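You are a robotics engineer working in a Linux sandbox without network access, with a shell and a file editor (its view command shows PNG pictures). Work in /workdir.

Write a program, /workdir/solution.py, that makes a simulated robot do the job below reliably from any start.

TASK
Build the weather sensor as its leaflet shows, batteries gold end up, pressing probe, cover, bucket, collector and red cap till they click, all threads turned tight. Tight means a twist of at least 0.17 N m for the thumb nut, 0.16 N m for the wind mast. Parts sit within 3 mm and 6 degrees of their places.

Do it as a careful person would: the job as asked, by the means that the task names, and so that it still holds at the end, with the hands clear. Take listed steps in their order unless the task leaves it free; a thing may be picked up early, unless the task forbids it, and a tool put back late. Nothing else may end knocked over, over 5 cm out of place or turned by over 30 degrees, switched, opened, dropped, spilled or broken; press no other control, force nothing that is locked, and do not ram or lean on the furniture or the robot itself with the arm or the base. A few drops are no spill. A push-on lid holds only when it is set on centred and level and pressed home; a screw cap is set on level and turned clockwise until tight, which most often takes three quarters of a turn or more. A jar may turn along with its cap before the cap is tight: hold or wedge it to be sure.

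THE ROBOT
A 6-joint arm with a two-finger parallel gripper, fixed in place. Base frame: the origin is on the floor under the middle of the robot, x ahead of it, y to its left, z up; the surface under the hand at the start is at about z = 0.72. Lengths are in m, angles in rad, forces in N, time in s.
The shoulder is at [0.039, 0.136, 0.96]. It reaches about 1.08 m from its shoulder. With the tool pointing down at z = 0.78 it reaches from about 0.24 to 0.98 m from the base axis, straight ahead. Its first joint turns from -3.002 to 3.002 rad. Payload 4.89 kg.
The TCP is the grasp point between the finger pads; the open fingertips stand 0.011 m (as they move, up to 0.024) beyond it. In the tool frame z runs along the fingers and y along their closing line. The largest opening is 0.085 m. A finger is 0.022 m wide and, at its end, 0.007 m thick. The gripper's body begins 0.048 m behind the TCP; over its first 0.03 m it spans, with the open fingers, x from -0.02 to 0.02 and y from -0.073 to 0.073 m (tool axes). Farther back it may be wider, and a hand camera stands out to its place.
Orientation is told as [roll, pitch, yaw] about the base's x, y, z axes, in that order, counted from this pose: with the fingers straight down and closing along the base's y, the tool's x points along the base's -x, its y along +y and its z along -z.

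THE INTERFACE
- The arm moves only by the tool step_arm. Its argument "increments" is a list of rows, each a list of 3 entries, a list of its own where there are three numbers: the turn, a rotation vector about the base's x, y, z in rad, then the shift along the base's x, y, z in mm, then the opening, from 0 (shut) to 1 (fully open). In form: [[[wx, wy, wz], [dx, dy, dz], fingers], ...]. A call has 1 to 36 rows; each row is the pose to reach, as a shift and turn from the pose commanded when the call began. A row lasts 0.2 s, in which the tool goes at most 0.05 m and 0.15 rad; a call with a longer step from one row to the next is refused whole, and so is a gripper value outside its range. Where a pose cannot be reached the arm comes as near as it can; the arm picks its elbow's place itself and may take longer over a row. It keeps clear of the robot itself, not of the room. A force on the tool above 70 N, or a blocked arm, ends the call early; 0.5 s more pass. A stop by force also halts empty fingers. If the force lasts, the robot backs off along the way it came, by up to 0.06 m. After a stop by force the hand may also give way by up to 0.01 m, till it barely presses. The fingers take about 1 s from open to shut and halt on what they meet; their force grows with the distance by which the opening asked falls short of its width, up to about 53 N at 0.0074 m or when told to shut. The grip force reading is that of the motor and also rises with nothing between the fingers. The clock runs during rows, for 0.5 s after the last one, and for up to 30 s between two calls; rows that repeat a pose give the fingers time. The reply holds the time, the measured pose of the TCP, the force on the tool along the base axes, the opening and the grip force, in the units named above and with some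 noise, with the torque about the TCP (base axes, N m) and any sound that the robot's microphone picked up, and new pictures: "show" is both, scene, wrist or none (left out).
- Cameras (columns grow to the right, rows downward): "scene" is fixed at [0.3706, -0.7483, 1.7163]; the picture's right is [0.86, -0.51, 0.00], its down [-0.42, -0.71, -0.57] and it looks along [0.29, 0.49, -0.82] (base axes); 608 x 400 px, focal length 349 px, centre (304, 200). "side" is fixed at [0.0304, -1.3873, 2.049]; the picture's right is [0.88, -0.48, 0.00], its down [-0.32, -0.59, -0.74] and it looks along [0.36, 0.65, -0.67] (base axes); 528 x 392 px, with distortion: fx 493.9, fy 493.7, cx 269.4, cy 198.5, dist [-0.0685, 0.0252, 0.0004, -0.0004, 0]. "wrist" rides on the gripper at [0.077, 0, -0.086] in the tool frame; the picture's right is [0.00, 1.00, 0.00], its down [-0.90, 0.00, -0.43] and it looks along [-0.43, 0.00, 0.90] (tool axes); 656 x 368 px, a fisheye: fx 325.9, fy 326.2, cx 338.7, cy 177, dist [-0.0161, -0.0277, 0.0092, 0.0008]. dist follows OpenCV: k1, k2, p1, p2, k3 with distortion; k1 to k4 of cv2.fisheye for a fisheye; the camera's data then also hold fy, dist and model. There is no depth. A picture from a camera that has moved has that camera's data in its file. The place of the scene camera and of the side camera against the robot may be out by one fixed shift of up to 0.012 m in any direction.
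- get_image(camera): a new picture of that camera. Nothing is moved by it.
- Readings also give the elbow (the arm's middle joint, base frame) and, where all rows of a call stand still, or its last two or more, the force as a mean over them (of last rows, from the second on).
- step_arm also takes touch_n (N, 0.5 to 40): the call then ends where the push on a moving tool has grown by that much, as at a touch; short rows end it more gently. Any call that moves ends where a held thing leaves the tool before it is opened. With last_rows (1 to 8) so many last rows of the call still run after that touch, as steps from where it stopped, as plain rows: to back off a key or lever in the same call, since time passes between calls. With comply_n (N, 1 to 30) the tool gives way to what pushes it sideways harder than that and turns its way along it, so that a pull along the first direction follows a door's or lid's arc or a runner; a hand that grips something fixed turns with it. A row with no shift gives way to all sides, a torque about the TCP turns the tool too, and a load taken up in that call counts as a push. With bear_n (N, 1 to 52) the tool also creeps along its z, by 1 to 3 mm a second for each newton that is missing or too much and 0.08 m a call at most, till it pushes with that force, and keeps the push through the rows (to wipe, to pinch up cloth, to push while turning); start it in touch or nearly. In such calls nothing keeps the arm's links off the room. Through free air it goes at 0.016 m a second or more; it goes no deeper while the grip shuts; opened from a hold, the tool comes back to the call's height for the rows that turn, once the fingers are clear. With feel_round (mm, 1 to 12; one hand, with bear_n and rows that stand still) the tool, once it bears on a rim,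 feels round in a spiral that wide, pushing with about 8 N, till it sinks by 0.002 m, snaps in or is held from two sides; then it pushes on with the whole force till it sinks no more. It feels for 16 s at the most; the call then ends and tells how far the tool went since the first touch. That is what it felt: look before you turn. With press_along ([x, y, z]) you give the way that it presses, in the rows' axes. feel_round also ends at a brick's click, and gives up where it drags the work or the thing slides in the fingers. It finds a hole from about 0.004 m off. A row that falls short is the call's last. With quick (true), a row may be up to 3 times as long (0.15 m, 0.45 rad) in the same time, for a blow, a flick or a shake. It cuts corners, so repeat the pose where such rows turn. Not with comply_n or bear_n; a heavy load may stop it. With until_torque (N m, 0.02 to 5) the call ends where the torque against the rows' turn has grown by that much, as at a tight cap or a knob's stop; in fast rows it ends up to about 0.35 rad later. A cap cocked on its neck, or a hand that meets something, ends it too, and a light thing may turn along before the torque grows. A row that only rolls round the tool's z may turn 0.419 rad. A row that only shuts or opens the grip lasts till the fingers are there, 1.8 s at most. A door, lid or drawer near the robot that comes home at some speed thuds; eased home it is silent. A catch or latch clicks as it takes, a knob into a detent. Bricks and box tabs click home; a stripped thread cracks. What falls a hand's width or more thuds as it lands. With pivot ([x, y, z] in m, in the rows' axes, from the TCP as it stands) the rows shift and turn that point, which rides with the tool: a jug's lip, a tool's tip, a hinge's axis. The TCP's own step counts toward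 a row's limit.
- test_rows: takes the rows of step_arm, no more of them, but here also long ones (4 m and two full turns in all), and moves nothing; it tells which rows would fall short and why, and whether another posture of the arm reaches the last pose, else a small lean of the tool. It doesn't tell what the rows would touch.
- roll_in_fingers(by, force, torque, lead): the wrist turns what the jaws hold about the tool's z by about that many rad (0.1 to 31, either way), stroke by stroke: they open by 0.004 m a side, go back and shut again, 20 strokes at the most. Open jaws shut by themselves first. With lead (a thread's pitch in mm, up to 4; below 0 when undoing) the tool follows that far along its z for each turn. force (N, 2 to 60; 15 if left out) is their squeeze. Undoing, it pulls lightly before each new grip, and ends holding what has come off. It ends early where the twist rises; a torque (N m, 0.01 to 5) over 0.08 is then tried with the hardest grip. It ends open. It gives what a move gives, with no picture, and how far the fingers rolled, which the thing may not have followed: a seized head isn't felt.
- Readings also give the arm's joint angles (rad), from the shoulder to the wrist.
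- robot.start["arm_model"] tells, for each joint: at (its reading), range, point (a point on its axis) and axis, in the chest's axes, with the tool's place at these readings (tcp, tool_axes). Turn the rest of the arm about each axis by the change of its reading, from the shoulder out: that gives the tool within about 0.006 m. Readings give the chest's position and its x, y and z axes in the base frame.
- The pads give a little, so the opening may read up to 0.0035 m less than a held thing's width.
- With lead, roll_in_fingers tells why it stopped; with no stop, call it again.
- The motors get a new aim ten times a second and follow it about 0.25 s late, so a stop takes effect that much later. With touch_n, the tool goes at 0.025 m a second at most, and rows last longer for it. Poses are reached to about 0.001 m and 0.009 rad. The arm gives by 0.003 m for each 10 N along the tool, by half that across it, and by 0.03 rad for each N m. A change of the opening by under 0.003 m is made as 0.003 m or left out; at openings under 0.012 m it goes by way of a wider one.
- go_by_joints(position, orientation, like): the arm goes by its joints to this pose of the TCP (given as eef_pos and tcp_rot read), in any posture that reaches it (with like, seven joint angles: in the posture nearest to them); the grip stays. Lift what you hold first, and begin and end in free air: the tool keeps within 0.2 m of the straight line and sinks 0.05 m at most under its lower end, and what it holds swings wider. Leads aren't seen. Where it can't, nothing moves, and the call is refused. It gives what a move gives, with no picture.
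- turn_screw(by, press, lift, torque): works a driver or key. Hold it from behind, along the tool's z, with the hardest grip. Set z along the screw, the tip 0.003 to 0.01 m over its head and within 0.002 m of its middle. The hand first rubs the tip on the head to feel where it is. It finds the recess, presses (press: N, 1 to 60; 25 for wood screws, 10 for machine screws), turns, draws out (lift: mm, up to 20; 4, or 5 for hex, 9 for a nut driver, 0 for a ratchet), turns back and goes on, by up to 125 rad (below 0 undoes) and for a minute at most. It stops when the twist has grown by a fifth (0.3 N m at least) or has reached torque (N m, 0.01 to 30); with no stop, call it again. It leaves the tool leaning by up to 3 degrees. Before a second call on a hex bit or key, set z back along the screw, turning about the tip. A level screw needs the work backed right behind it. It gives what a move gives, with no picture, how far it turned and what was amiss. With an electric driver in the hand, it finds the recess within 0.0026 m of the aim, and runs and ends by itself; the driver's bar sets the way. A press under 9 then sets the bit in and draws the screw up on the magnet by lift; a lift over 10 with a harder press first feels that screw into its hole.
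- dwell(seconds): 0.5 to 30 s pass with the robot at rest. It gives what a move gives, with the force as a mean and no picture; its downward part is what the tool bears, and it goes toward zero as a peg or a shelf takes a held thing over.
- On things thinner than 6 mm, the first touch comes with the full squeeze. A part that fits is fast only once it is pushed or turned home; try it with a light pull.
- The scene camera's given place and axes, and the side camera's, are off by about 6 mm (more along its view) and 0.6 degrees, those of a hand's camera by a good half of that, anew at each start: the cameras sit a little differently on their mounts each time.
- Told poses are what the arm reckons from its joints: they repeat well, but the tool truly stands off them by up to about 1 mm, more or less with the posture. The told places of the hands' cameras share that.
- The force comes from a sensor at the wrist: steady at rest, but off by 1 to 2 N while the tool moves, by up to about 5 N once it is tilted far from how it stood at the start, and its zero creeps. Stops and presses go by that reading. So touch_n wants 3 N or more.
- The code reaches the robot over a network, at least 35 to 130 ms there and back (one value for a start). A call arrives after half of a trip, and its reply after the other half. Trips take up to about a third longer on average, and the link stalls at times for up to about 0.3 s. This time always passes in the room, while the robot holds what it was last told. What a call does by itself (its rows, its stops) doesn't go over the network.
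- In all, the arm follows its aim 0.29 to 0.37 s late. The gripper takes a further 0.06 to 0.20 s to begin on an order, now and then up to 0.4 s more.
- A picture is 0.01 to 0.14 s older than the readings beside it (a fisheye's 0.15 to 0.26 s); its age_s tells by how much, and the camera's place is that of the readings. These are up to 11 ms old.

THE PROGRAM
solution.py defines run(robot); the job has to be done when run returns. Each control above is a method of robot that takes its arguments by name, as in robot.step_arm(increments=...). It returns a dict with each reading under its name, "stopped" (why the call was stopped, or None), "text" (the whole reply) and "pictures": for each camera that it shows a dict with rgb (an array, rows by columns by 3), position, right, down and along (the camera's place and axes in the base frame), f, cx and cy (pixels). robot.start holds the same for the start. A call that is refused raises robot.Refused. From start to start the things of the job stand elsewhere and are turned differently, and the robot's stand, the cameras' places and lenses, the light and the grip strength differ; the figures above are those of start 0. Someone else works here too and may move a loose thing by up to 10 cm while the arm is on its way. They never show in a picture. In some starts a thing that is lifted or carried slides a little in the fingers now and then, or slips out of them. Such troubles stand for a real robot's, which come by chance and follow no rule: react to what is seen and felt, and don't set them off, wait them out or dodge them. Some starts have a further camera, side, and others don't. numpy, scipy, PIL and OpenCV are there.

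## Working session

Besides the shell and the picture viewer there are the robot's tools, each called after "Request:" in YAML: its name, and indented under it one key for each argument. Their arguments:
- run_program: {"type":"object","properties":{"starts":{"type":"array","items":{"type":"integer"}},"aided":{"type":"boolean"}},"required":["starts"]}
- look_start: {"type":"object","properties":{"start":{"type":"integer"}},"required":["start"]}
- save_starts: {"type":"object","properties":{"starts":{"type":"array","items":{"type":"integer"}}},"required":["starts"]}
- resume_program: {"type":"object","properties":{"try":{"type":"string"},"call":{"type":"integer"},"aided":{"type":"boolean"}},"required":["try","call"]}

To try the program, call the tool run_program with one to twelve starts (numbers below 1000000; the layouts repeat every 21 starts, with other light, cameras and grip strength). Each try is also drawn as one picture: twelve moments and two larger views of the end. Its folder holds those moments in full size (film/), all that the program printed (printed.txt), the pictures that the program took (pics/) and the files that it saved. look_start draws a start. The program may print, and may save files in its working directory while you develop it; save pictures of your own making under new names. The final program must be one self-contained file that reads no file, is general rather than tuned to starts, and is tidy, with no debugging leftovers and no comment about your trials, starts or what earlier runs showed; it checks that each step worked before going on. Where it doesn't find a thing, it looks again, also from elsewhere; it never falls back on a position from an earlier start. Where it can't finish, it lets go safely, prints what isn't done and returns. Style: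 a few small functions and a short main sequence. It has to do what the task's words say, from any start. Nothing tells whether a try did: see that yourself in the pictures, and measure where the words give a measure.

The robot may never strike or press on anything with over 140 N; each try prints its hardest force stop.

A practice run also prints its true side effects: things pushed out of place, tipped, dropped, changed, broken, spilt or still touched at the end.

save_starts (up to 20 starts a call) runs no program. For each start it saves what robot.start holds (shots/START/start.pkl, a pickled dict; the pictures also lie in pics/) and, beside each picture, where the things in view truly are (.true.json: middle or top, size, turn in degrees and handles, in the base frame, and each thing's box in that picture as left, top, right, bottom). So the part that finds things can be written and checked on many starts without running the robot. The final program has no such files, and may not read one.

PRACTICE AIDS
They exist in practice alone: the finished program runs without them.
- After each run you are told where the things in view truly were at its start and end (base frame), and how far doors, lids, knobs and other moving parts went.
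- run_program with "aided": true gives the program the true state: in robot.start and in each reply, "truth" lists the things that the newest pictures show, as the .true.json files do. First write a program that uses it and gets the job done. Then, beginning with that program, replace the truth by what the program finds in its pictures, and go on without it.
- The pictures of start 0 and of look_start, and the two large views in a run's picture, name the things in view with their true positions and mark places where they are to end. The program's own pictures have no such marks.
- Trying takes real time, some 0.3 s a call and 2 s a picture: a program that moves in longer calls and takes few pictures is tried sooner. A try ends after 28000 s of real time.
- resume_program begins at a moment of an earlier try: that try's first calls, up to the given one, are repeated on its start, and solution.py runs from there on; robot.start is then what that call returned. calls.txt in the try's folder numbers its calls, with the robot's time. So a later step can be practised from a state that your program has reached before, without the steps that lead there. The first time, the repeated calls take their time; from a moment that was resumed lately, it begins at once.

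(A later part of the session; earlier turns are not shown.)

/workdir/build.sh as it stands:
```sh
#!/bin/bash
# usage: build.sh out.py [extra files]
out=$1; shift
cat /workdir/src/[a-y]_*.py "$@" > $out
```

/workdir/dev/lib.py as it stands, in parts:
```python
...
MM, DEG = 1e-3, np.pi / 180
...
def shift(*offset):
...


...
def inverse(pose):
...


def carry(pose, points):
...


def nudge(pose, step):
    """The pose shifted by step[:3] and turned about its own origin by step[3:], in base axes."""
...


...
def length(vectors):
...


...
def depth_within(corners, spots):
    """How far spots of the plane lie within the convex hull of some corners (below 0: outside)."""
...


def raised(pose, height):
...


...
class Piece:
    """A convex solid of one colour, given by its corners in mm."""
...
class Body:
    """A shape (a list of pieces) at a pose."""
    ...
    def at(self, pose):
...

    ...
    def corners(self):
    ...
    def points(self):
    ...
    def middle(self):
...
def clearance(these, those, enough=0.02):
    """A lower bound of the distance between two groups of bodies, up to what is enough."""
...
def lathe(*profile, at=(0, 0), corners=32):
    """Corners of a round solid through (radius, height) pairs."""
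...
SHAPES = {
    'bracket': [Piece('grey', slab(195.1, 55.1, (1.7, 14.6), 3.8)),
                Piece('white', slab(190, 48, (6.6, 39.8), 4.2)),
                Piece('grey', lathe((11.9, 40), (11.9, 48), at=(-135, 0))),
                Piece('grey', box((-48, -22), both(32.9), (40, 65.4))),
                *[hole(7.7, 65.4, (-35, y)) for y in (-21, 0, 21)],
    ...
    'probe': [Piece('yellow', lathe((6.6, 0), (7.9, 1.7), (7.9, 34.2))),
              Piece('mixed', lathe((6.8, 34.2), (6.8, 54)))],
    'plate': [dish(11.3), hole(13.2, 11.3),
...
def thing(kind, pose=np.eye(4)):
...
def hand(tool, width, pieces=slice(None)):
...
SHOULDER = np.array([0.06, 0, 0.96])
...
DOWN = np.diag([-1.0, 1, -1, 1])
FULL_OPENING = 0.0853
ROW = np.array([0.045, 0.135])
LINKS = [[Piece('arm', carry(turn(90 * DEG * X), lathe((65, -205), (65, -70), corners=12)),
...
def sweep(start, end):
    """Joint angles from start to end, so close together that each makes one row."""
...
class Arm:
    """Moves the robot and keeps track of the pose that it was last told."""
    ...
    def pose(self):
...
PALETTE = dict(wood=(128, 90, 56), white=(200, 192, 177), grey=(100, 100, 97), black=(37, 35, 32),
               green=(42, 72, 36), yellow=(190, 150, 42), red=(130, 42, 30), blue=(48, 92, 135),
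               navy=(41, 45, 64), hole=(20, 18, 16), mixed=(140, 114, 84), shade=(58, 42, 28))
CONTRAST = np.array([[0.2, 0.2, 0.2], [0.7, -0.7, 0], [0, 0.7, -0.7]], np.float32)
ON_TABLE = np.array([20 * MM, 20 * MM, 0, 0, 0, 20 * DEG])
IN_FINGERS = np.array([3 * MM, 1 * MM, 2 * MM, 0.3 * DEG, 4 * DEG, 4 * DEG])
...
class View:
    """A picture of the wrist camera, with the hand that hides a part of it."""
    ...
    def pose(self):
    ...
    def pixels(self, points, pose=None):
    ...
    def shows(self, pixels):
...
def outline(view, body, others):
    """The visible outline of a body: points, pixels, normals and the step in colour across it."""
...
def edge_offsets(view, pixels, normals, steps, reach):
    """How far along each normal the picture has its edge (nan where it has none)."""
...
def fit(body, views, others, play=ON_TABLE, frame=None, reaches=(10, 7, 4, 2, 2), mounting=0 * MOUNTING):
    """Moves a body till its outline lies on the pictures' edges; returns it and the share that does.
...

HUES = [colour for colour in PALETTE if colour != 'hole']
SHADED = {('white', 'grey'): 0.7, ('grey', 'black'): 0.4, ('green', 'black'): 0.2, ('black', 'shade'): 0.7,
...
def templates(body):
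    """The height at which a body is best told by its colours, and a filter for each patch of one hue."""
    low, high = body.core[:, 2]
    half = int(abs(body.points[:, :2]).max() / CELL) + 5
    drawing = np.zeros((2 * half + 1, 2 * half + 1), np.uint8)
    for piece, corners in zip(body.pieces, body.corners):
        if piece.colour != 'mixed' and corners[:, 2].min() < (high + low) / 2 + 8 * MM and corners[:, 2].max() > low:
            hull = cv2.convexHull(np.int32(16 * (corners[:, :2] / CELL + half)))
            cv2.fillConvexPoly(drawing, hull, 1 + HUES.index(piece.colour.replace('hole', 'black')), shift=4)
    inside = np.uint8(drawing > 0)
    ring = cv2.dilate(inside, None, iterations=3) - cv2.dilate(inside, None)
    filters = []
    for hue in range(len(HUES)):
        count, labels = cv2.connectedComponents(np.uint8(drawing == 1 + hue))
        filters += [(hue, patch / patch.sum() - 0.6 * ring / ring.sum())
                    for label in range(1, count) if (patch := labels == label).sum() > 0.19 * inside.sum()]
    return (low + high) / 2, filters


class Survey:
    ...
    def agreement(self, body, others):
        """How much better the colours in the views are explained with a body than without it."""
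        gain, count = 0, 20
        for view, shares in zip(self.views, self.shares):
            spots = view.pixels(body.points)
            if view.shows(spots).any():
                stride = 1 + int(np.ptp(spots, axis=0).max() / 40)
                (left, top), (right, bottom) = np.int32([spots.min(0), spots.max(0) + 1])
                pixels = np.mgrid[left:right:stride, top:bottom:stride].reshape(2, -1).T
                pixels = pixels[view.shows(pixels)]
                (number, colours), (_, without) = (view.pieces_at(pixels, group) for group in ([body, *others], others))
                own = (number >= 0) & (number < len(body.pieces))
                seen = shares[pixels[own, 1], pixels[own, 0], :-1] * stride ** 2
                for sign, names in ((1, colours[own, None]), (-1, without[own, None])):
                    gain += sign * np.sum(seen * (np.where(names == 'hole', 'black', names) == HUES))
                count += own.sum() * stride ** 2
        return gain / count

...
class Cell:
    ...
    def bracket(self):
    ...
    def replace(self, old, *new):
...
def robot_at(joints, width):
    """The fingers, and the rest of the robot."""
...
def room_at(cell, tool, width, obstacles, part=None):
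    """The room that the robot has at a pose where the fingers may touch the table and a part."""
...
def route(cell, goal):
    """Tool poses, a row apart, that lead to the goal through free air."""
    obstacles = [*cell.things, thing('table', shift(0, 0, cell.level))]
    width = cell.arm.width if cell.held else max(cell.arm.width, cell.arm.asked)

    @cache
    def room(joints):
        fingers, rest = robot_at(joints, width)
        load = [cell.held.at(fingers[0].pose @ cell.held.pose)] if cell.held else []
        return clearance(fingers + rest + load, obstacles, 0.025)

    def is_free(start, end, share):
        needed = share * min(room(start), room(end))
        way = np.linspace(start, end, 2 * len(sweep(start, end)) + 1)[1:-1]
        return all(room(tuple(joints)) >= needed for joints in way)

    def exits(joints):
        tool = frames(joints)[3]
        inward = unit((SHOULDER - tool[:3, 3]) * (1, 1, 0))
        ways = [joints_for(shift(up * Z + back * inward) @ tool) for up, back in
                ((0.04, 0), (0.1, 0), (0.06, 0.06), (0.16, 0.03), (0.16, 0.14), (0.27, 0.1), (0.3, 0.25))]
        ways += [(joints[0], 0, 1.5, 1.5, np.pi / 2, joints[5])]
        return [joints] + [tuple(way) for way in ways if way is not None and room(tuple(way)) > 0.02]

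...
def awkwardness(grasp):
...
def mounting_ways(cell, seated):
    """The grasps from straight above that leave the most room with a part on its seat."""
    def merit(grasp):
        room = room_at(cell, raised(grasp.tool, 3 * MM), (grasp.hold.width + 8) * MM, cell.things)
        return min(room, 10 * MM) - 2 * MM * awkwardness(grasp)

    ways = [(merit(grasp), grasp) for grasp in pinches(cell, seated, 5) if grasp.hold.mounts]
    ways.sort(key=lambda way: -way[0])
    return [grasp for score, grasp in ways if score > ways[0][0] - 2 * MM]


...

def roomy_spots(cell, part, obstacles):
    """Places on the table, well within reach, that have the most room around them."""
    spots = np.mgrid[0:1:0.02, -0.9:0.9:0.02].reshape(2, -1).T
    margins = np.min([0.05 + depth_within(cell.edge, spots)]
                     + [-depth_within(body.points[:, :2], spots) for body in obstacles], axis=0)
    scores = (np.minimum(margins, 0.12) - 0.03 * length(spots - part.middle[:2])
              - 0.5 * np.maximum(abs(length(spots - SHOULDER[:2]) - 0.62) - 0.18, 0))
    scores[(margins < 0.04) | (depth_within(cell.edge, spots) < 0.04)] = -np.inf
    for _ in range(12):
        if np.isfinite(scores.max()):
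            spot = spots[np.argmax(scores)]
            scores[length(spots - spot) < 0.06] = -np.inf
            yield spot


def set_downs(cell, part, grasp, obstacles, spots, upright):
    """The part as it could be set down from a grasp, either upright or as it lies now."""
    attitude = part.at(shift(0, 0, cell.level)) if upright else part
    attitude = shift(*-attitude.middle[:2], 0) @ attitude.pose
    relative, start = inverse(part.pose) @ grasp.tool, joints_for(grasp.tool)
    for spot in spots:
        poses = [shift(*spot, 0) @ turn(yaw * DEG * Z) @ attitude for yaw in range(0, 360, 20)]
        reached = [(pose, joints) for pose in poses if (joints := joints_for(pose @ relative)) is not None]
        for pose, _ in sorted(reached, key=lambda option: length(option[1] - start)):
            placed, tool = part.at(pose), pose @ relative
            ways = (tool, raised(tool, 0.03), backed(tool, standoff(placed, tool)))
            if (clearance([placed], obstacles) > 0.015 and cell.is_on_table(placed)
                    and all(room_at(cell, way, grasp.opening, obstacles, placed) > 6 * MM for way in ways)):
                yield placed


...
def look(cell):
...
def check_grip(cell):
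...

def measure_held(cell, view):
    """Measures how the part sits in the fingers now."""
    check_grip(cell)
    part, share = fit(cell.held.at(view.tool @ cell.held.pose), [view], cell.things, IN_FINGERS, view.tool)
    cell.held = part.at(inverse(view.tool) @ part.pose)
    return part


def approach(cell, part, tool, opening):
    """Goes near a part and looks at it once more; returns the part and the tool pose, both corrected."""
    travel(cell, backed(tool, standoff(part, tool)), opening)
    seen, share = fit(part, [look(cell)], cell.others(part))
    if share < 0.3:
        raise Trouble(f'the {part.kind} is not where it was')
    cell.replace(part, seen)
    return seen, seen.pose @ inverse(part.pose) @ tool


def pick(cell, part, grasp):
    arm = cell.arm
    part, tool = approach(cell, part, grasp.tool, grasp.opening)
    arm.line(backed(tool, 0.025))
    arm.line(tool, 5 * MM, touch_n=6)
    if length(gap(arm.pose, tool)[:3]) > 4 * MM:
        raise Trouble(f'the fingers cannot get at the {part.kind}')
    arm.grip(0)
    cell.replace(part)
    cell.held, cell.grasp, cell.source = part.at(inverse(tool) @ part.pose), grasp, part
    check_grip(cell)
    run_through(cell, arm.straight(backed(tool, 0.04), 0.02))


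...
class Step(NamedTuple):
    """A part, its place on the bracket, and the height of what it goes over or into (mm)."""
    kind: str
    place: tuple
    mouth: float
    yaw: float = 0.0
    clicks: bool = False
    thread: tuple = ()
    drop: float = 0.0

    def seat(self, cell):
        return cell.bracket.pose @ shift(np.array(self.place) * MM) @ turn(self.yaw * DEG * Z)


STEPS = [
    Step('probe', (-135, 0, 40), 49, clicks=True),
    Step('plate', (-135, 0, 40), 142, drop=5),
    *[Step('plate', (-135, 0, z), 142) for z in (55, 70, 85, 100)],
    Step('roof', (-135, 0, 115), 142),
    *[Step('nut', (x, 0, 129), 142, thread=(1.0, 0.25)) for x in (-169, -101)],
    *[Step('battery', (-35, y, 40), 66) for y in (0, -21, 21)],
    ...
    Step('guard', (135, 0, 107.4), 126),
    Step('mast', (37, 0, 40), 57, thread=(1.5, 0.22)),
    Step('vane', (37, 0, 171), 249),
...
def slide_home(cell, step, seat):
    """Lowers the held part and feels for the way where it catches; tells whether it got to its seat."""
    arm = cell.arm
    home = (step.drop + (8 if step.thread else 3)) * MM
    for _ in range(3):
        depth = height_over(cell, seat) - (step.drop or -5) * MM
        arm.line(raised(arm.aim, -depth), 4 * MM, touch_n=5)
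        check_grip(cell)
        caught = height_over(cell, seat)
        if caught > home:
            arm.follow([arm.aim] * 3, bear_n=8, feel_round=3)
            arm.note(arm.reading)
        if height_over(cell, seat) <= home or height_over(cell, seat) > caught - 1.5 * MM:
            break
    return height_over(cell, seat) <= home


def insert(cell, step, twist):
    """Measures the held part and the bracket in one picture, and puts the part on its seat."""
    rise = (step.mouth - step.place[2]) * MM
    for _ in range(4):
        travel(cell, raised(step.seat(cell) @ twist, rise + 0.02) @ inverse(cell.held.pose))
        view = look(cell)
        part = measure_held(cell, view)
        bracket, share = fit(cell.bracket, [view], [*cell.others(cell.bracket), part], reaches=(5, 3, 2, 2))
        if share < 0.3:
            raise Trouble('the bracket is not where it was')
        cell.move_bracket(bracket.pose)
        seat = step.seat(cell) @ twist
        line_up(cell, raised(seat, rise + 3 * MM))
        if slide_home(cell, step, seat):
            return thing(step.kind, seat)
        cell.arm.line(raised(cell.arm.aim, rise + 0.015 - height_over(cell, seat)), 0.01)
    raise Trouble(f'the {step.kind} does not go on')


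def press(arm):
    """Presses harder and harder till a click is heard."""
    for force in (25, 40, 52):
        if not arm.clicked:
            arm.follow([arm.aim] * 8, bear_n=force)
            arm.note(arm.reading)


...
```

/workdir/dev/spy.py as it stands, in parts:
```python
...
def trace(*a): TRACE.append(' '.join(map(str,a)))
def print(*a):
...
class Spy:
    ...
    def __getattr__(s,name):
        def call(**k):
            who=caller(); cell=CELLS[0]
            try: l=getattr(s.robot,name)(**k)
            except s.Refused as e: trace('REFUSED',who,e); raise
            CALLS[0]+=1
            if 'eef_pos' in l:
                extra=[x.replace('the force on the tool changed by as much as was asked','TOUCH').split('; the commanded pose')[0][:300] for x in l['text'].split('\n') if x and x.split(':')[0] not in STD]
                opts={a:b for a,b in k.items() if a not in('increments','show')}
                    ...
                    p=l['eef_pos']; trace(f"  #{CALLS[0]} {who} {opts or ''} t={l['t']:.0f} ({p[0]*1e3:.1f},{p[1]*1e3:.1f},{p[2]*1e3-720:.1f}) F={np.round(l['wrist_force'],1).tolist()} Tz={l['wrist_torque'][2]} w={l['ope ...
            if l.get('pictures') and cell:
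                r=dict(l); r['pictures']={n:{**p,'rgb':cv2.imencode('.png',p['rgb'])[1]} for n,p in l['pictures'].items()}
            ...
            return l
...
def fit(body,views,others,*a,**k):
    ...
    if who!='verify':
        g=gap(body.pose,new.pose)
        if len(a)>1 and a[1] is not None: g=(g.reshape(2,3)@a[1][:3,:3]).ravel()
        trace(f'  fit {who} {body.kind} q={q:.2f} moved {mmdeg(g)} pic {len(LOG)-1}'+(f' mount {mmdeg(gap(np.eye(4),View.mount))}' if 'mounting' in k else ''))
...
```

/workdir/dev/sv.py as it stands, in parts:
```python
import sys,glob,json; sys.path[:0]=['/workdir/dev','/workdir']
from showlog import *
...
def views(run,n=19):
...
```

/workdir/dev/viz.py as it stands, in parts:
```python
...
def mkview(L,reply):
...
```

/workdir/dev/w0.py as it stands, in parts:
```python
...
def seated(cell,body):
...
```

View /workdir/v/a.png

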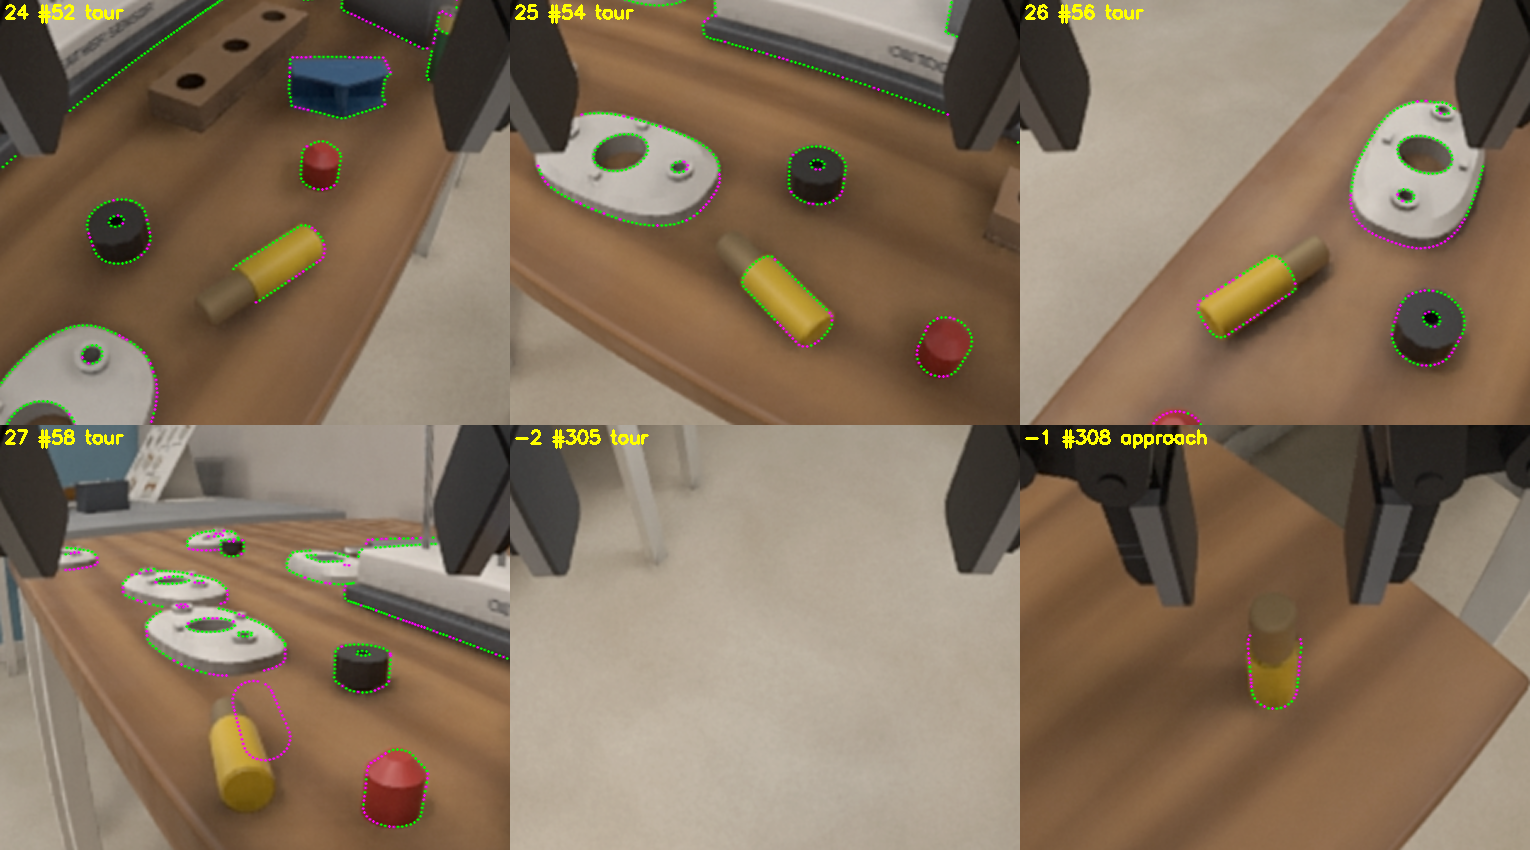

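```bash
cd /workdir && grep -v matches runs/015_start7/trace.txt | sed -n '2,12p' | cut -c1-220; grep -v matches runs/015_start7/trace.txt | tail -14 | head -9 | cut -c1-200
```

```text
  fit calibrate bracket q=0.87 moved [-1.0, 2.0, 2.1, 0.0, 0.0, -0.9] pic 23 mount [0.4, 2.8, 1.4, 0.5, 0.1, 0.4]
== 0 probe at call 50 real 145s cpu 42s
  verify probe 0.93 (616.5,-155.1,8.3) [25.6, 90.0, 0.0] pic 27
  verify probe 0.74 (648.2,-139.9,8.3) [-154.6, 90.0, 0.0] pic 27
 pick probe r=0.601 up=0 lean=40 open=36 hold=15.9
  fit approach probe q=0.00 moved [0.0, 0.0, 0.0, 0.0, 0.0, 0.0] pic 28
!! probe: the probe is not where it was
== 0 probe at call 96 real 237s cpu 74s
  verify probe 1.36 (586.1,-156.8,8.3) [24.8, 90.0, 0.0] pic 50
  verify probe 1.0 (617.8,-142.0,8.3) [-154.8, 90.0, 0.0] pic 50
 pick probe r=0.572 up=0 lean=40 open=36 hold=15.9
  #268 set_down<let_go {'touch_n': 3} t=658 (179.2,-642.5,42.9) F=[-0.6, -0.2, 0.4] Tz=0.03 w=15.5 g=55 stopped in row 7: TOUCH
  #269 release<set_down  t=659 (179.3,-642.6,42.9) F=[-0.7, -0.2, 0.6] Tz=0.04 w=35.6 g=0
  #270 release<set_down  t=661 (179.5,-639.9,95.0) F=[-0.6, -0.2, -0.2] Tz=0.01 w=35.6 g=0
== 0 probe at call 305 real 757s cpu 144s
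 pick probe r=0.651 up=1 lean=0 open=36 hold=15.9
  fit approach probe q=0.69 moved [0.5, 0.1, 0.0, 0.0, 0.0, -0.0] pic 98
  #309 pick<fetch  t=759 (179.9,-640.0,68.9) F=[-0.5, -0.3, 0.3] Tz=0.03 w=35.6 g=0
  #310 pick<fetch {'touch_n': 6} t=761 (180.3,-640.0,43.1) F=[-0.7, -0.5, 0.3] Tz=0.02 w=35.6 g=0
  #311 pick<fetch  t=763 (180.3,-640.0,43.3) F=[-0.2, -0.4, 0.6] Tz=0.02 w=15.5 g=56
```

```bash
cd /workdir && cat > dev/ed.py <<'E'
"""tiny edit helper"""
class F:
    def __init__(s,name):
        import glob; s.p=glob.glob(f'/workdir/src/{name}_*.py')[0] if len(name)==1 else name; s.s=open(s.p).read()
    def r(s,a,b):
        assert s.s.count(a)==1,(s.s.count(a),a); s.s=s.s.replace(a,b); open(s.p,'w').write(s.s); return s
    def between(s,a,b,new):
        i=s.s.index(a); j=s.s.index(b,i+1) if b else len(s.s); s.s=s.s[:i]+new+s.s[j:]; open(s.p,'w').write(s.s); return s
E
PYTHONPATH=dev python - <<'E'
from ed import F
F('b').r("Piece('mixed', lathe((6.8, 34.2), (6.8, 54)))]","Piece('bronze', lathe((6.8, 34.2), (6.8, 52), (5, 54)))]")
F('d').r("mixed=(140, 114, 84), shade=(58, 42, 28))","mixed=(140, 114, 84), shade=(58, 42, 28),\n               bronze=(108, 88, 56))")
F('e').r("HUES = [colour for colour in PALETTE if colour != 'hole']","ALIKE = dict(hole='black', bronze='mixed')\nHUES = [colour for colour in PALETTE if colour not in ALIKE]\nHUE_OF = {colour: ALIKE.get(colour, colour) for colour in PALETTE}") \
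 .r("""        if piece.colour != 'mixed' and corners[:, 2].min()""","""        hue = HUE_OF[piece.colour]
        if hue != 'mixed' and corners[:, 2].min()""").r("HUES.index(piece.colour.replace('hole', 'black'))","HUES.index(hue)") \
 .r("""                for sign, names in ((1, colours[own, None]), (-1, without[own, None])):
                    gain += sign * np.sum(seen * (np.where(names == 'hole', 'black', names) == HUES))
""","""                for sign, names in ((1, colours[own]), (-1, without[own])):
                    gain += sign * np.sum(seen * (np.array([HUE_OF.get(name, name) for name in names])[:, None] == HUES))
""")
f=F('f')
f.r("""    width = cell.arm.width if cell.held else max(cell.arm.width, cell.arm.asked)

    @cache
    def room(joints):
        fingers, rest = robot_at(joints, width)
        load = [cell.held.at(fingers[0].pose @ cell.held.pose)] if cell.held else []
        return clearance(fingers + rest + load, obstacles, 0.025)
""","""    widths = np.linspace(cell.arm.width, cell.arm.width if cell.held else cell.arm.asked, 3)

    @cache
    def room(joints):
        fingers, rest = robot_at(joints, widths[0])
        tool = fingers[0].pose
        riding = [cell.held.at(tool @ cell.held.pose)] if cell.held else [hand(tool, width) for width in widths[1:]]
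        return clearance(fingers + rest + riding, obstacles, 0.025)
""").r("2 * len(sweep(start, end)) + 1","3 * len(sweep(start, end)) + 1") \
 .r("""        return [joints] + [tuple(way) for way in ways if way is not None and room(tuple(way)) > 0.02]""",
    """        return [tuple(way) for way in [joints, *ways] if way is not None and room(tuple(way)) > 0.018]""")
f.r('''        room = room_at(cell, raised(grasp.tool, 3 * MM), (grasp.hold.width + 8) * MM, cell.things)
        return min(room, 10 * MM) - 2 * MM * awkwardness(grasp)
''','''        room = room_at(cell, raised(grasp.tool, 3 * MM), (grasp.hold.width + 8) * MM, cell.things)
        sight = Body('sight', [Piece('air', carry(grasp.tool, CAMERA) / MM, seated.points / MM)], shift(0.03 * Z))
        return min(room, 10 * MM) - 2 * MM * awkwardness(grasp) - 6 * MM * (clearance([sight], cell.built) < 0)
''').r('"""The grasps from straight above that leave the most room with a part on its seat."""','"""The grasps from straight above that leave the most room and a free view with a part on its seat."""')
f.between("def roomy_spots","def set_downs",'''def roomy_spots(cell, part, obstacles):
    """Places on the table, well within reach, that have room around them and make for short ways."""
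    spots = np.mgrid[0:1:0.02, -0.9:0.9:0.02].reshape(2, -1).T
    margins = np.min([depth_within(cell.edge, spots)]
                     + [-depth_within(body.points[:, :2], spots) for body in obstacles], axis=0)
    ways = length(spots - part.middle[:2]) + length(spots - cell.bracket.middle[:2])
    scores = (np.minimum(margins, 0.09) - 0.04 * ways
              - 0.5 * np.maximum(abs(length(spots - SHOULDER[:2]) - 0.62) - 0.18, 0))
    scores[margins < 0.035] = -np.inf
    for _ in range(16):
        if np.isfinite(scores.max()):
            spot = spots[np.argmax(scores)]
            scores[length(spots - spot) < 0.06] = -np.inf
            yield spot


''')
F('c').r("FULL_OPENING = 0.0853","FULL_OPENING = 0.0853\nCAMERA = np.array([0.077, 0, -0.086])")
h=F('h')
h.between("def measure_held","def approach",'''def measure_held(cell, view):
    """Measures how the part sits in the fingers now. It is taken to have slid only where that clearly shows."""
    check_grip(cell)
    part = cell.held.at(view.tool @ cell.held.pose)
    kept, kept_share = fit(part, [view], cell.things, 0.1 * IN_FINGERS, view.tool, reaches=(2, 2))
    slid, slid_share = fit(part, [view], cell.things, IN_FINGERS, view.tool)
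    part = slid if slid_share > kept_share + 0.12 else kept
    cell.held = part.at(inverse(view.tool) @ part.pose)
    return part


''')
h.r('''    cell.held, cell.grasp, cell.source = part.at(inverse(tool) @ part.pose), grasp, part
    check_grip(cell)
''','''    view = look(cell)
    part, _ = fit(part, [view], cell.things, 0.15 * ON_TABLE, reaches=(6, 4, 2, 2))
    cell.held, cell.grasp, cell.source = part.at(inverse(view.tool) @ part.pose), grasp, part
    check_grip(cell)
''')
i=F('i')
i.r("    drop: float = 0.0\n","    proud: float = 1.0\n    drop: float = 0.0\n").r("Step('probe', (-135, 0, 40), 49, clicks=True)","Step('probe', (-135, 0, 40), 49, clicks=True, proud=6)")
i.r("142, drop=5)","142, proud=5, drop=5)").r("thread=(1.0, 0.25))","thread=(1.0, 0.25), proud=6)").r("thread=(1.5, 0.22))","thread=(1.5, 0.22), proud=6)")
i.r("home = (step.drop + (8 if step.thread else 3)) * MM","home = (step.proud + 2) * MM").r("if caught > home:","if caught > home or step.kind == 'probe':")
i.r('''def press(arm):
    """Presses harder and harder till a click is heard."""
    for force in (25, 40, 52):''','''def press(arm, *forces):
    """Presses harder and harder till a click is heard."""
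    for force in forces:''').r("    press(arm)\n    arm.line","    press(arm, 25, 40, 52)\n    arm.line").r("        press(arm)\n","        press(arm, 25, 40)\n")
s=F('dev/spy.py')
s.r("            if l.get('pictures') and cell:","""            if l.get('truth') and cell and cell.held and l.get('pictures'):
                tool=Arm(type('R',(),dict(start=l))).pose; P=carry(tool@cell.held.pose,np.array([(0,0,0),(0,0,SHAPES[cell.held.kind][0].points[:,2].max())])); own=thing(cell.held.kind).points; c=carry(tool@cell.held.pose,(own.min(0)+own.max(0))/2)
                t=min(l['truth'] if isinstance(l['truth'],list) else l['truth']['things'],key=lambda t:length(np.array(t['centre'])-c))
                if length(np.array(t['centre'])-c)<.03: trace('   truth',t['name'][:12],'in tool',((np.array(t['centre'])-c)@tool[:3,:3]*1e3).round(1).tolist(),'tilt',t.get('tilt'))
            if l.get('pictures') and cell:""")
s.r("        if len(a)>1 and a[1] is not None:","        if who=='pick': a=(0,views[0].tool)\n        if len(a)>1 and a[1] is not None:")
E
./build.sh dev/lib.py; ./build.sh solution.py dev/spy.py; python -c "import solution"; python dev/showlog.py 015_start7 24 25 26 -1; cp v/a.png v/b.png;  python dev/showlog.py 015_start0 29 30 31 32; python -c "
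import cv2,numpy as np
a,b=[cv2.imread(f'/workdir/v/{x}.png') for x in 'ba']; t=[im[r*425:(r+1)*425,c*510:(c+1)*510][:,100:410] for im in (a,b) for r,c in((0,0),(0,1),(0,2),(1,0))]; cv2.imwrite('/workdir/v/a.png',np.vstack([np.hstack(t[:4]),np.hstack(t[4:])]))"
```

```text
(no output)
```

View /workdir/v/a.png

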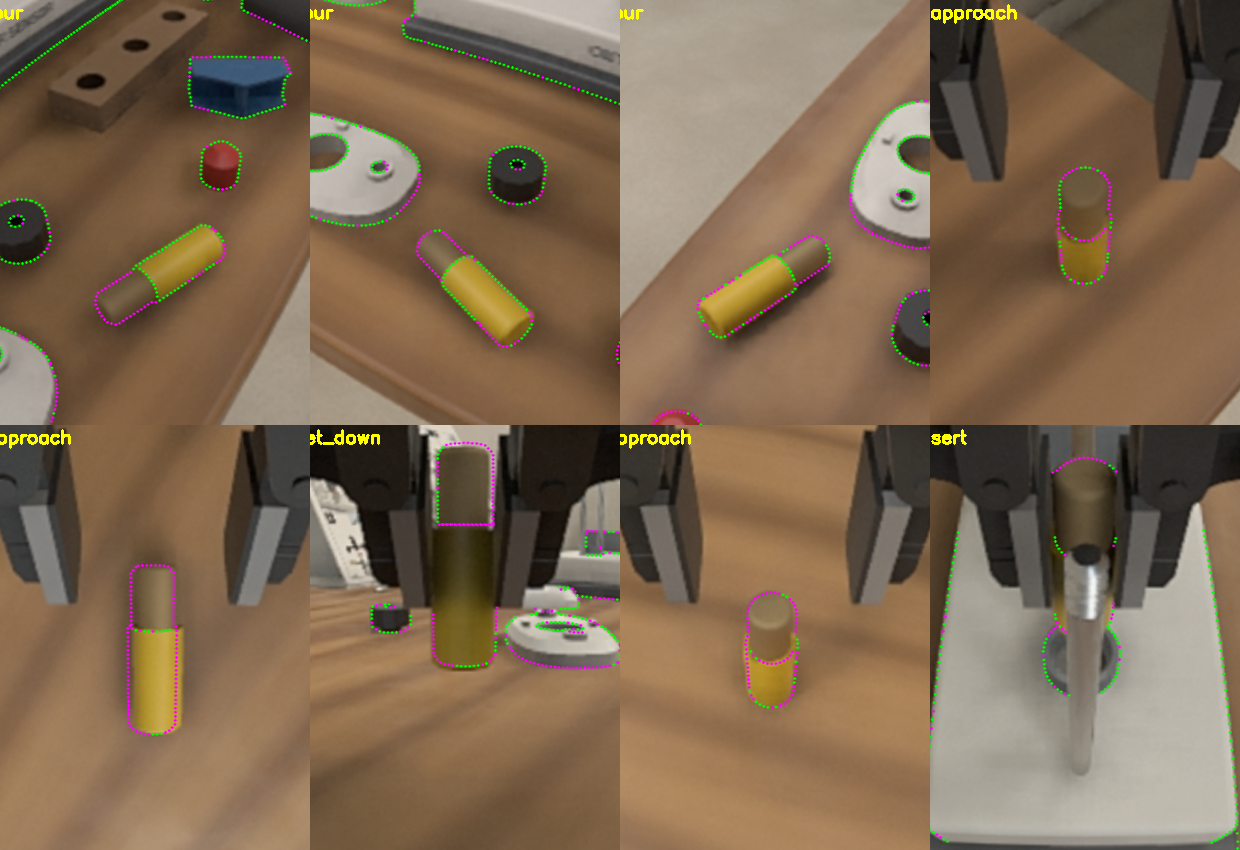

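```bash
cd /workdir && cat > dev/shape.py <<'E'
"""fits shape parameters on logged close views: shape(kind, make, p0, groups) with groups of (run, [pics])"""
import sys; sys.path.insert(0,'/workdir/dev')
from sv import *
LOGS={}
def group(run,pics,kind,near=None):
    log=LOGS.setdefault(run,None) or LOGS.__setitem__(run,load(run)) or LOGS[run]
    e=log[pics[-1]]; V=[viz.mkview(L,log[i]['reply']) for i in pics]; T=[thing(*t) for t in e['things']]
    b=min([t for t in T if t.kind==kind],key=lambda t:length(t.middle-carry(V[-1].tool,np.array([0,0,.08]))))
    return dict(V=V,b=b,O=[t for t in T if t is not b and clearance([t],[b],.15)<.15],mount=e['mount'])
def shape(make,p,G,play=ON_TABLE,rounds=6,lay=True):
    p=np.array(p,float)
    for it in range(rounds):
        J=[];R=[];Q=[]
        for g in G:
            View.mount=g['mount']; b=Body(g['b'].kind,make(p),g['b'].pose); b,q=fit(b,g['V'],g['O'],play,reaches=(5,3,2,2) if it==0 else (2,2)); g['b']=b; Q.append(q)
            alt=[Body(b.kind,make(p+.2*d),b.pose) for d in np.eye(len(p))]; rows=[];res=[];pose=[]
            for v in g['V']:
                P,uv,n,st=outline(v,b,g['O'])
                if not len(P): continue
                d=edge_offsets(v,uv,n,st,3); ok=np.isfinite(d); P,uv,n,d=P[ok],uv[ok],n[ok],d[ok]
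                idx=np.argmin(length(P[:,None]-b.points[None]),1)
                rows.append(np.c_[tuple(np.sum((v.pixels(P+(a.points-b.points)[idx])-uv)*n,1)/.2 for a in alt)]); res.append(d)
                fr=shift(b.middle); pose.append(np.c_[tuple(np.sum((v.pixels(carry(fr@nudge(np.eye(4),np.eye(6)[k]*1e-4)@inverse(fr),P))-uv)*n,1)/1e-4*play[k] for k in np.flatnonzero(play))])
            A,B,r=np.vstack(rows),np.vstack(pose),np.concatenate(res); w=1/(1+(r/1.0)**2); A,B,r=A*w[:,None],B*w[:,None],r*w
            H=B@np.linalg.solve(B.T@B+np.eye(B.shape[1]),B.T); J.append(A-H@A); R.append(r-H@r)
        J,R=np.vstack(J),np.concatenate(R); p+=np.linalg.solve(J.T@J+2*np.eye(len(p)),J.T@R)
        if it in(0,rounds-1): print(p.round(2),'q',np.round(Q,2))
    return p
E
cat > dev/s1.py <<'E'
from shape import *
G=[group('015_start7',[24,25,26],'probe'),group('015_start0',[24,25,26],'probe'),group('015_start4',[24,25,26],'probe'),group('015_start2',[24,25,26],'probe')]
make=lambda p:[Piece('yellow',lathe((p[0]-1.3,0),(p[0],1.7),(p[0],p[1]))),Piece('bronze',lathe((p[2],p[1]),(p[2],p[3]-2),(p[2]-1.8,p[3])))]
shape(make,[7.9,34.2,6.8,54],G,ON_TABLE+[0,0,.001,0,0,0])
E
cd dev && python s1.py
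```

```text
[ 7.88 34.16  6.81 54.13] q [0.65 0.35 0.53 0.57]
[ 7.88 34.18  6.96 54.17] q [0.65 0.38 0.54 0.54]
```

```bash
cd /workdir/dev && cat > s1.py <<'E'
from shape import *
G=[group('015_start7',[24,25,26],'probe'),group('015_start0',[24,25,26],'probe'),group('015_start4',[24,25,26],'probe'),group('015_start2',[24,25,26],'probe'),group('015_start0',[31],'probe'),group('015_start2',[30],'probe')]
make=lambda p:[Piece('yellow',lathe((p[0]-1.3,0),(p[0],1.7),(p[0],p[1]))),Piece('bronze',lathe((p[2],p[1]),(p[2],p[3]-2),(p[2]-1.8,p[3])))]
for c in ((96,78,50),(80,66,42)):
    L.PALETTE['bronze']=c; shape(make,[7.9,34.2,6.8,54],G,ON_TABLE+[0,0,.001,0,0,0],3)
E
python s1.py
```

```text
[ 7.9  34.13  6.67 54.26] q [0.64 0.37 0.52 0.57 0.72 0.53]
[ 7.89 34.12  6.58 54.44] q [0.64 0.39 0.54 0.57 0.77 0.51]
[ 7.9  34.14  6.69 54.24] q [0.64 0.34 0.54 0.58 0.73 0.52]
[ 7.89 34.12  6.59 54.45] q [0.64 0.38 0.54 0.58 0.76 0.5 ]
```

```bash
cd /workdir && sed -i 's/bronze=(108, 88, 56)/bronze=(96, 78, 50)/' src/d_camera.py && sed -i 's/lathe((6.8, 34.2), (6.8, 52), (5, 54))/lathe((6.6, 34.2), (6.6, 52.4), (4.8, 54.4))/' src/b_shapes.py && ./build.sh dev/lib.py; ./build.sh solution.py dev/spy.py; python -c "import solution"
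```

```text
(no output)
```

Request:
run_program:
  starts: [0,2,4,7]
  aided: true

```text
start 0: the program ran to its end; ended at 1396 s after 523 calls; force stops 0; side effects: none; picture: runs/016_start0/film.png
truly, at the start (base frame, m): sensor bracket middle [0.755, -0.2, 0.791], turned -90.0 degrees; shield plate middle [0.583, -0.095, 0.728], turned -7.0 degrees; shield plate middle [0.598, 0.089, 0.728], turned -80.0 degrees; shield plate middle [0.531, 0.234, 0.728], turned -78.0 degrees; shield plate middle [0.905, 0.293, 0.728], turned -33.0 degrees; shield plate middle [0.692, 0.215, 0.728], turned -57.0 degrees; solar roof middle [0.779, 0.063, 0.727], turned -154.0 degrees; green battery middle [0.585, -0.008, 0.745], turned 168.0 degrees; green battery middle [0.576, -0.188, 0.745], turned 149.0 degrees; green battery middle [0.624, -0.525, 0.745], turned 175.0 degrees; wind vane middle [0.557, -0.579, 0.733], turned -87.0 degrees; cup rotor middle [0.778, -0.621, 0.742], turned 1.0 degrees; leaf guard middle [0.654, -0.627, 0.733], turned 81.0 degrees; temperature probe middle [0.669, -0.055, 0.728], turned -97.0 degrees; thumb nut middle [0.801, 0.222, 0.728], turned 90.0 degrees; thumb nut middle [0.619, -0.17, 0.728], turned -131.0 degrees
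truly, at the end (base frame, m): sensor bracket middle [0.755, -0.2, 0.791], turned -90.0 degrees; shield plate middle [0.754, -0.066, 0.782], turned -90.0 degrees; shield plate middle [0.755, -0.066, 0.797], turned -90.0 degrees; shield plate middle [0.754, -0.066, 0.767], turned 90.0 degrees; shield plate middle [0.754, -0.065, 0.827], turned -90.0 degrees; shield plate middle [0.754, -0.066, 0.812], turned -90.0 degrees; solar roof middle [0.754, -0.065, 0.842], turned 90.0 degrees; green battery middle [0.755, -0.166, 0.785], turned 124.0 degrees; green battery middle [0.733, -0.165, 0.785], turned -166.0 degrees; green battery middle [0.775, -0.165, 0.785], turned 70.0 degrees; wind vane middle [0.754, -0.244, 0.903], turned -90.0 degrees; cup rotor middle [0.765, -0.23, 0.939], turned 33.0 degrees; leaf guard middle [0.755, -0.336, 0.84], turned 111.0 degrees; temperature probe middle [0.754, -0.065, 0.787], turned 28.0 degrees; thumb nut middle [0.754, -0.099, 0.857], turned 33.0 degrees; thumb nut middle [0.754, -0.031, 0.857], turned -163.0 degrees
built 20/20

start 2: the program ran to its end; ended at 608 s after 278 calls; force stops 0; side effects: none; picture: runs/016_start2/film.png
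truly, at the start (base frame, m): sensor bracket middle [0.655, -0.2, 0.791], turned -90.0 degrees; shield plate middle [0.533, -0.062, 0.728], turned -84.0 degrees; shield plate middle [0.487, 0.062, 0.728], turned 78.0 degrees; shield plate middle [0.486, 0.173, 0.728], turned -175.0 degrees; shield plate middle [0.732, 0.23, 0.728], turned 171.0 degrees; shield plate middle [0.62, 0.224, 0.728], turned 89.0 degrees; solar roof middle [0.675, 0.051, 0.727], turned 1.0 degrees; green battery middle [0.448, -0.319, 0.745], turned -44.0 degrees; green battery middle [0.477, -0.441, 0.745], turned -16.0 degrees; green battery middle [0.45, -0.205, 0.745], turned 179.0 degrees; wind vane middle [0.465, -0.629, 0.733], turned -96.0 degrees; cup rotor middle [0.574, -0.499, 0.742], turned -81.0 degrees; leaf guard middle [0.604, -0.652, 0.733], turned -135.0 degrees; temperature probe middle [0.575, 0.043, 0.728], turned 125.0 degrees; thumb nut middle [0.488, -0.221, 0.728], turned -92.0 degrees; thumb nut middle [0.785, -0.107, 0.728], turned 21.0 degrees
truly, at the end (base frame, m): sensor bracket middle [0.655, -0.2, 0.791], turned -90.0 degrees; shield plate middle [0.655, -0.065, 0.797], turned -90.0 degrees; shield plate middle [0.656, -0.065, 0.768], turned -90.0 degrees; shield plate middle [0.655, -0.066, 0.782], turned 89.0 degrees; shield plate middle [0.754, 0.12, 0.727], turned -87.0 degrees; shield plate middle [0.655, -0.065, 0.813], turned -90.0 degrees; solar roof middle [0.668, 0.045, 0.727], turned -5.0 degrees; green battery middle [0.448, -0.319, 0.745], turned -44.0 degrees; green battery middle [0.477, -0.441, 0.745], turned -16.0 degrees; green battery middle [0.45, -0.205, 0.745], turned 179.0 degrees; wind vane middle [0.465, -0.629, 0.733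], turned -96.0 degrees; cup rotor middle [0.574, -0.499, 0.742], turned -81.0 degrees; leaf guard middle [0.604, -0.652, 0.733], turned -135.0 degrees; temperature probe middle [0.655, -0.065, 0.787], turned 167.0 degrees; thumb nut middle [0.488, -0.221, 0.728], turned -92.0 degrees; thumb nut middle [0.785, -0.107, 0.728], turned 21.0 degrees
built 5/20; #167 plate: stopped in row 8: the held thing left the tool; the commanded p; #206 plate: the plate is not where it was; #241 plate: the plate is not where it was; #278 plate: the plate is not where it was; #278 Not done: plate, roof, nut, nut, battery, battery, battery, cover, buc

start 4: the program ran to its end; ended at 1376 s after 475 calls; force stops 0; side effects: none; picture: runs/016_start4/film.png
truly, at the start (base frame, m): sensor bracket middle [0.723, -0.07, 0.791], turned -90.0 degrees; shield plate middle [0.569, 0.13, 0.728], turned 161.0 degrees; shield plate middle [0.617, 0.363, 0.728], turned 93.0 degrees; shield plate middle [0.52, 0.386, 0.728], turned -15.0 degrees; shield plate middle [0.732, 0.439, 0.728], turned 50.0 degrees; shield plate middle [0.638, 0.252, 0.728], turned 167.0 degrees; solar roof middle [0.755, 0.257, 0.727], turned 91.0 degrees; green battery middle [0.827, 0.21, 0.745], turned -129.0 degrees; green battery middle [0.828, -0.188, 0.745], turned 124.0 degrees; green battery middle [0.588, -0.545, 0.745], turned -105.0 degrees; wind vane middle [0.525, -0.485, 0.733], turned -92.0 degrees; cup rotor middle [0.624, -0.379, 0.742], turned -106.0 degrees; leaf guard middle [0.793, -0.504, 0.733], turned 127.0 degrees; temperature probe middle [0.591, 0.053, 0.728], turned 41.0 degrees; thumb nut middle [0.833, -0.081, 0.728], turned -94.0 degrees; thumb nut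 middle [0.613, -0.258, 0.728], turned 37.0 degrees
truly, at the end (base frame, m): sensor bracket middle [0.723, -0.069, 0.791], turned -90.0 degrees; shield plate middle [0.722, 0.065, 0.767], turned 90.0 degrees; shield plate middle [0.722, 0.065, 0.812], turned -89.0 degrees; shield plate middle [0.721, 0.066, 0.782], turned -90.0 degrees; shield plate middle [0.722, 0.065, 0.827], turned -89.0 degrees; shield plate middle [0.722, 0.065, 0.797], turned 91.0 degrees; solar roof middle [0.722, 0.066, 0.842], turned -89.0 degrees; green battery middle [0.744, -0.035, 0.785], turned 65.0 degrees; green battery middle [0.701, -0.035, 0.785], turned 171.0 degrees; green battery middle [0.722, -0.035, 0.785], turned -102.0 degrees; wind vane middle [0.525, -0.485, 0.733], turned -92.0 degrees; cup rotor middle [0.624, -0.379, 0.742], turned -106.0 degrees; leaf guard middle [0.793, -0.504, 0.733], turned 127.0 degrees; temperature probe middle [0.722, 0.066, 0.787], turned -165.0 degrees; thumb nut middle [0.722, 0.032, 0.857], turned -126.0 degrees; thumb nut middle [0.721, 0.1, 0.857], turned 49.0 degrees
built 12/20; #339 cover: the cover does not go on; #391 cover: the cover cannot be taken; #432 cover: the cover cannot be taken; #475 cover: the cover cannot be taken; #475 Not done: cover, bucket, collector, guard, mast, vane, rotor, cap

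start 7: the program ran to its end; ended at 720 s after 301 calls; force stops 0; side effects: none; picture: runs/016_start7/film.png
truly, at the start (base frame, m): sensor bracket middle [0.742, -0.329, 0.791], turned -135.0 degrees; shield plate middle [0.936, -0.287, 0.728], turned -142.0 degrees; shield plate middle [0.729, -0.094, 0.728], turned -131.0 degrees; shield plate middle [0.953, 0.16, 0.728], turned 59.0 degrees; shield plate middle [0.834, -0.025, 0.728], turned -121.0 degrees; shield plate middle [1.096, 0.038, 0.728], turned 8.0 degrees; solar roof middle [0.948, -0.123, 0.727], turned 37.0 degrees; green battery middle [0.498, -0.263, 0.745], turned -162.0 degrees; green battery middle [0.541, -0.388, 0.745], turned 37.0 degrees; green battery middle [0.456, -0.615, 0.745], turned 91.0 degrees; wind vane middle [0.381, -0.415, 0.733], turned -142.0 degrees; cup rotor middle [0.522, -0.522, 0.742], turned 151.0 degrees; leaf guard middle [0.346, -0.611, 0.733], turned 43.0 degrees; temperature probe middle [0.641, -0.144, 0.728], turned 25.0 degrees; thumb nut middle [1.021, -0.011, 0.728], turned 101.0 degrees; thumb nut middle [0.692, -0.178, 0.728], turned -177.0 degrees
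truly, at the end (base frame, m): sensor bracket middle [0.742, -0.329, 0.791], turned -135.0 degrees; shield plate middle [0.936, -0.287, 0.728], turned -142.0 degrees; shield plate middle [0.516, -0.444, 0.732], turned 87.0 degrees; shield plate middle [0.953, 0.16, 0.728], turned 59.0 degrees; shield plate middle [0.834, -0.025, 0.728], turned -121.0 degrees; shield plate middle [1.096, 0.038, 0.728], turned 8.0 degrees; solar roof middle [0.948, -0.123, 0.727], turned 37.0 degrees; green battery middle [0.498, -0.263, 0.745], turned -162.0 degrees; green battery middle [0.542, -0.386, 0.745], turned 32.0 degrees; green battery middle [0.456, -0.615, 0.745], turned 91.0 degrees; wind vane middle [0.381, -0.415, 0.733], turned -142.0 degrees; cup rotor middle [0.522, -0.522, 0.742], turned 151.0 degrees; leaf guard middle [0.346, -0.611, 0.733], turned 43.0 degrees; temperature probe middle [0.838, -0.232, 0.787], turned -177.0 degrees; thumb nut middle [1.021, -0.011, 0.728], turned 101.0 degrees; thumb nut middle [0.692, -0.178, 0.728], turned -177.0 degrees
built 1/20; #99 plate: stopped in row 5: the held thing left the tool; the commanded p; #190 plate: the plate does not go on; #239 plate: the bracket is not where it was; #300 plate: the bracket is not where it was; #301 Not done: plate, plate, plate, plate, plate, roof, nut, nut, battery,
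```

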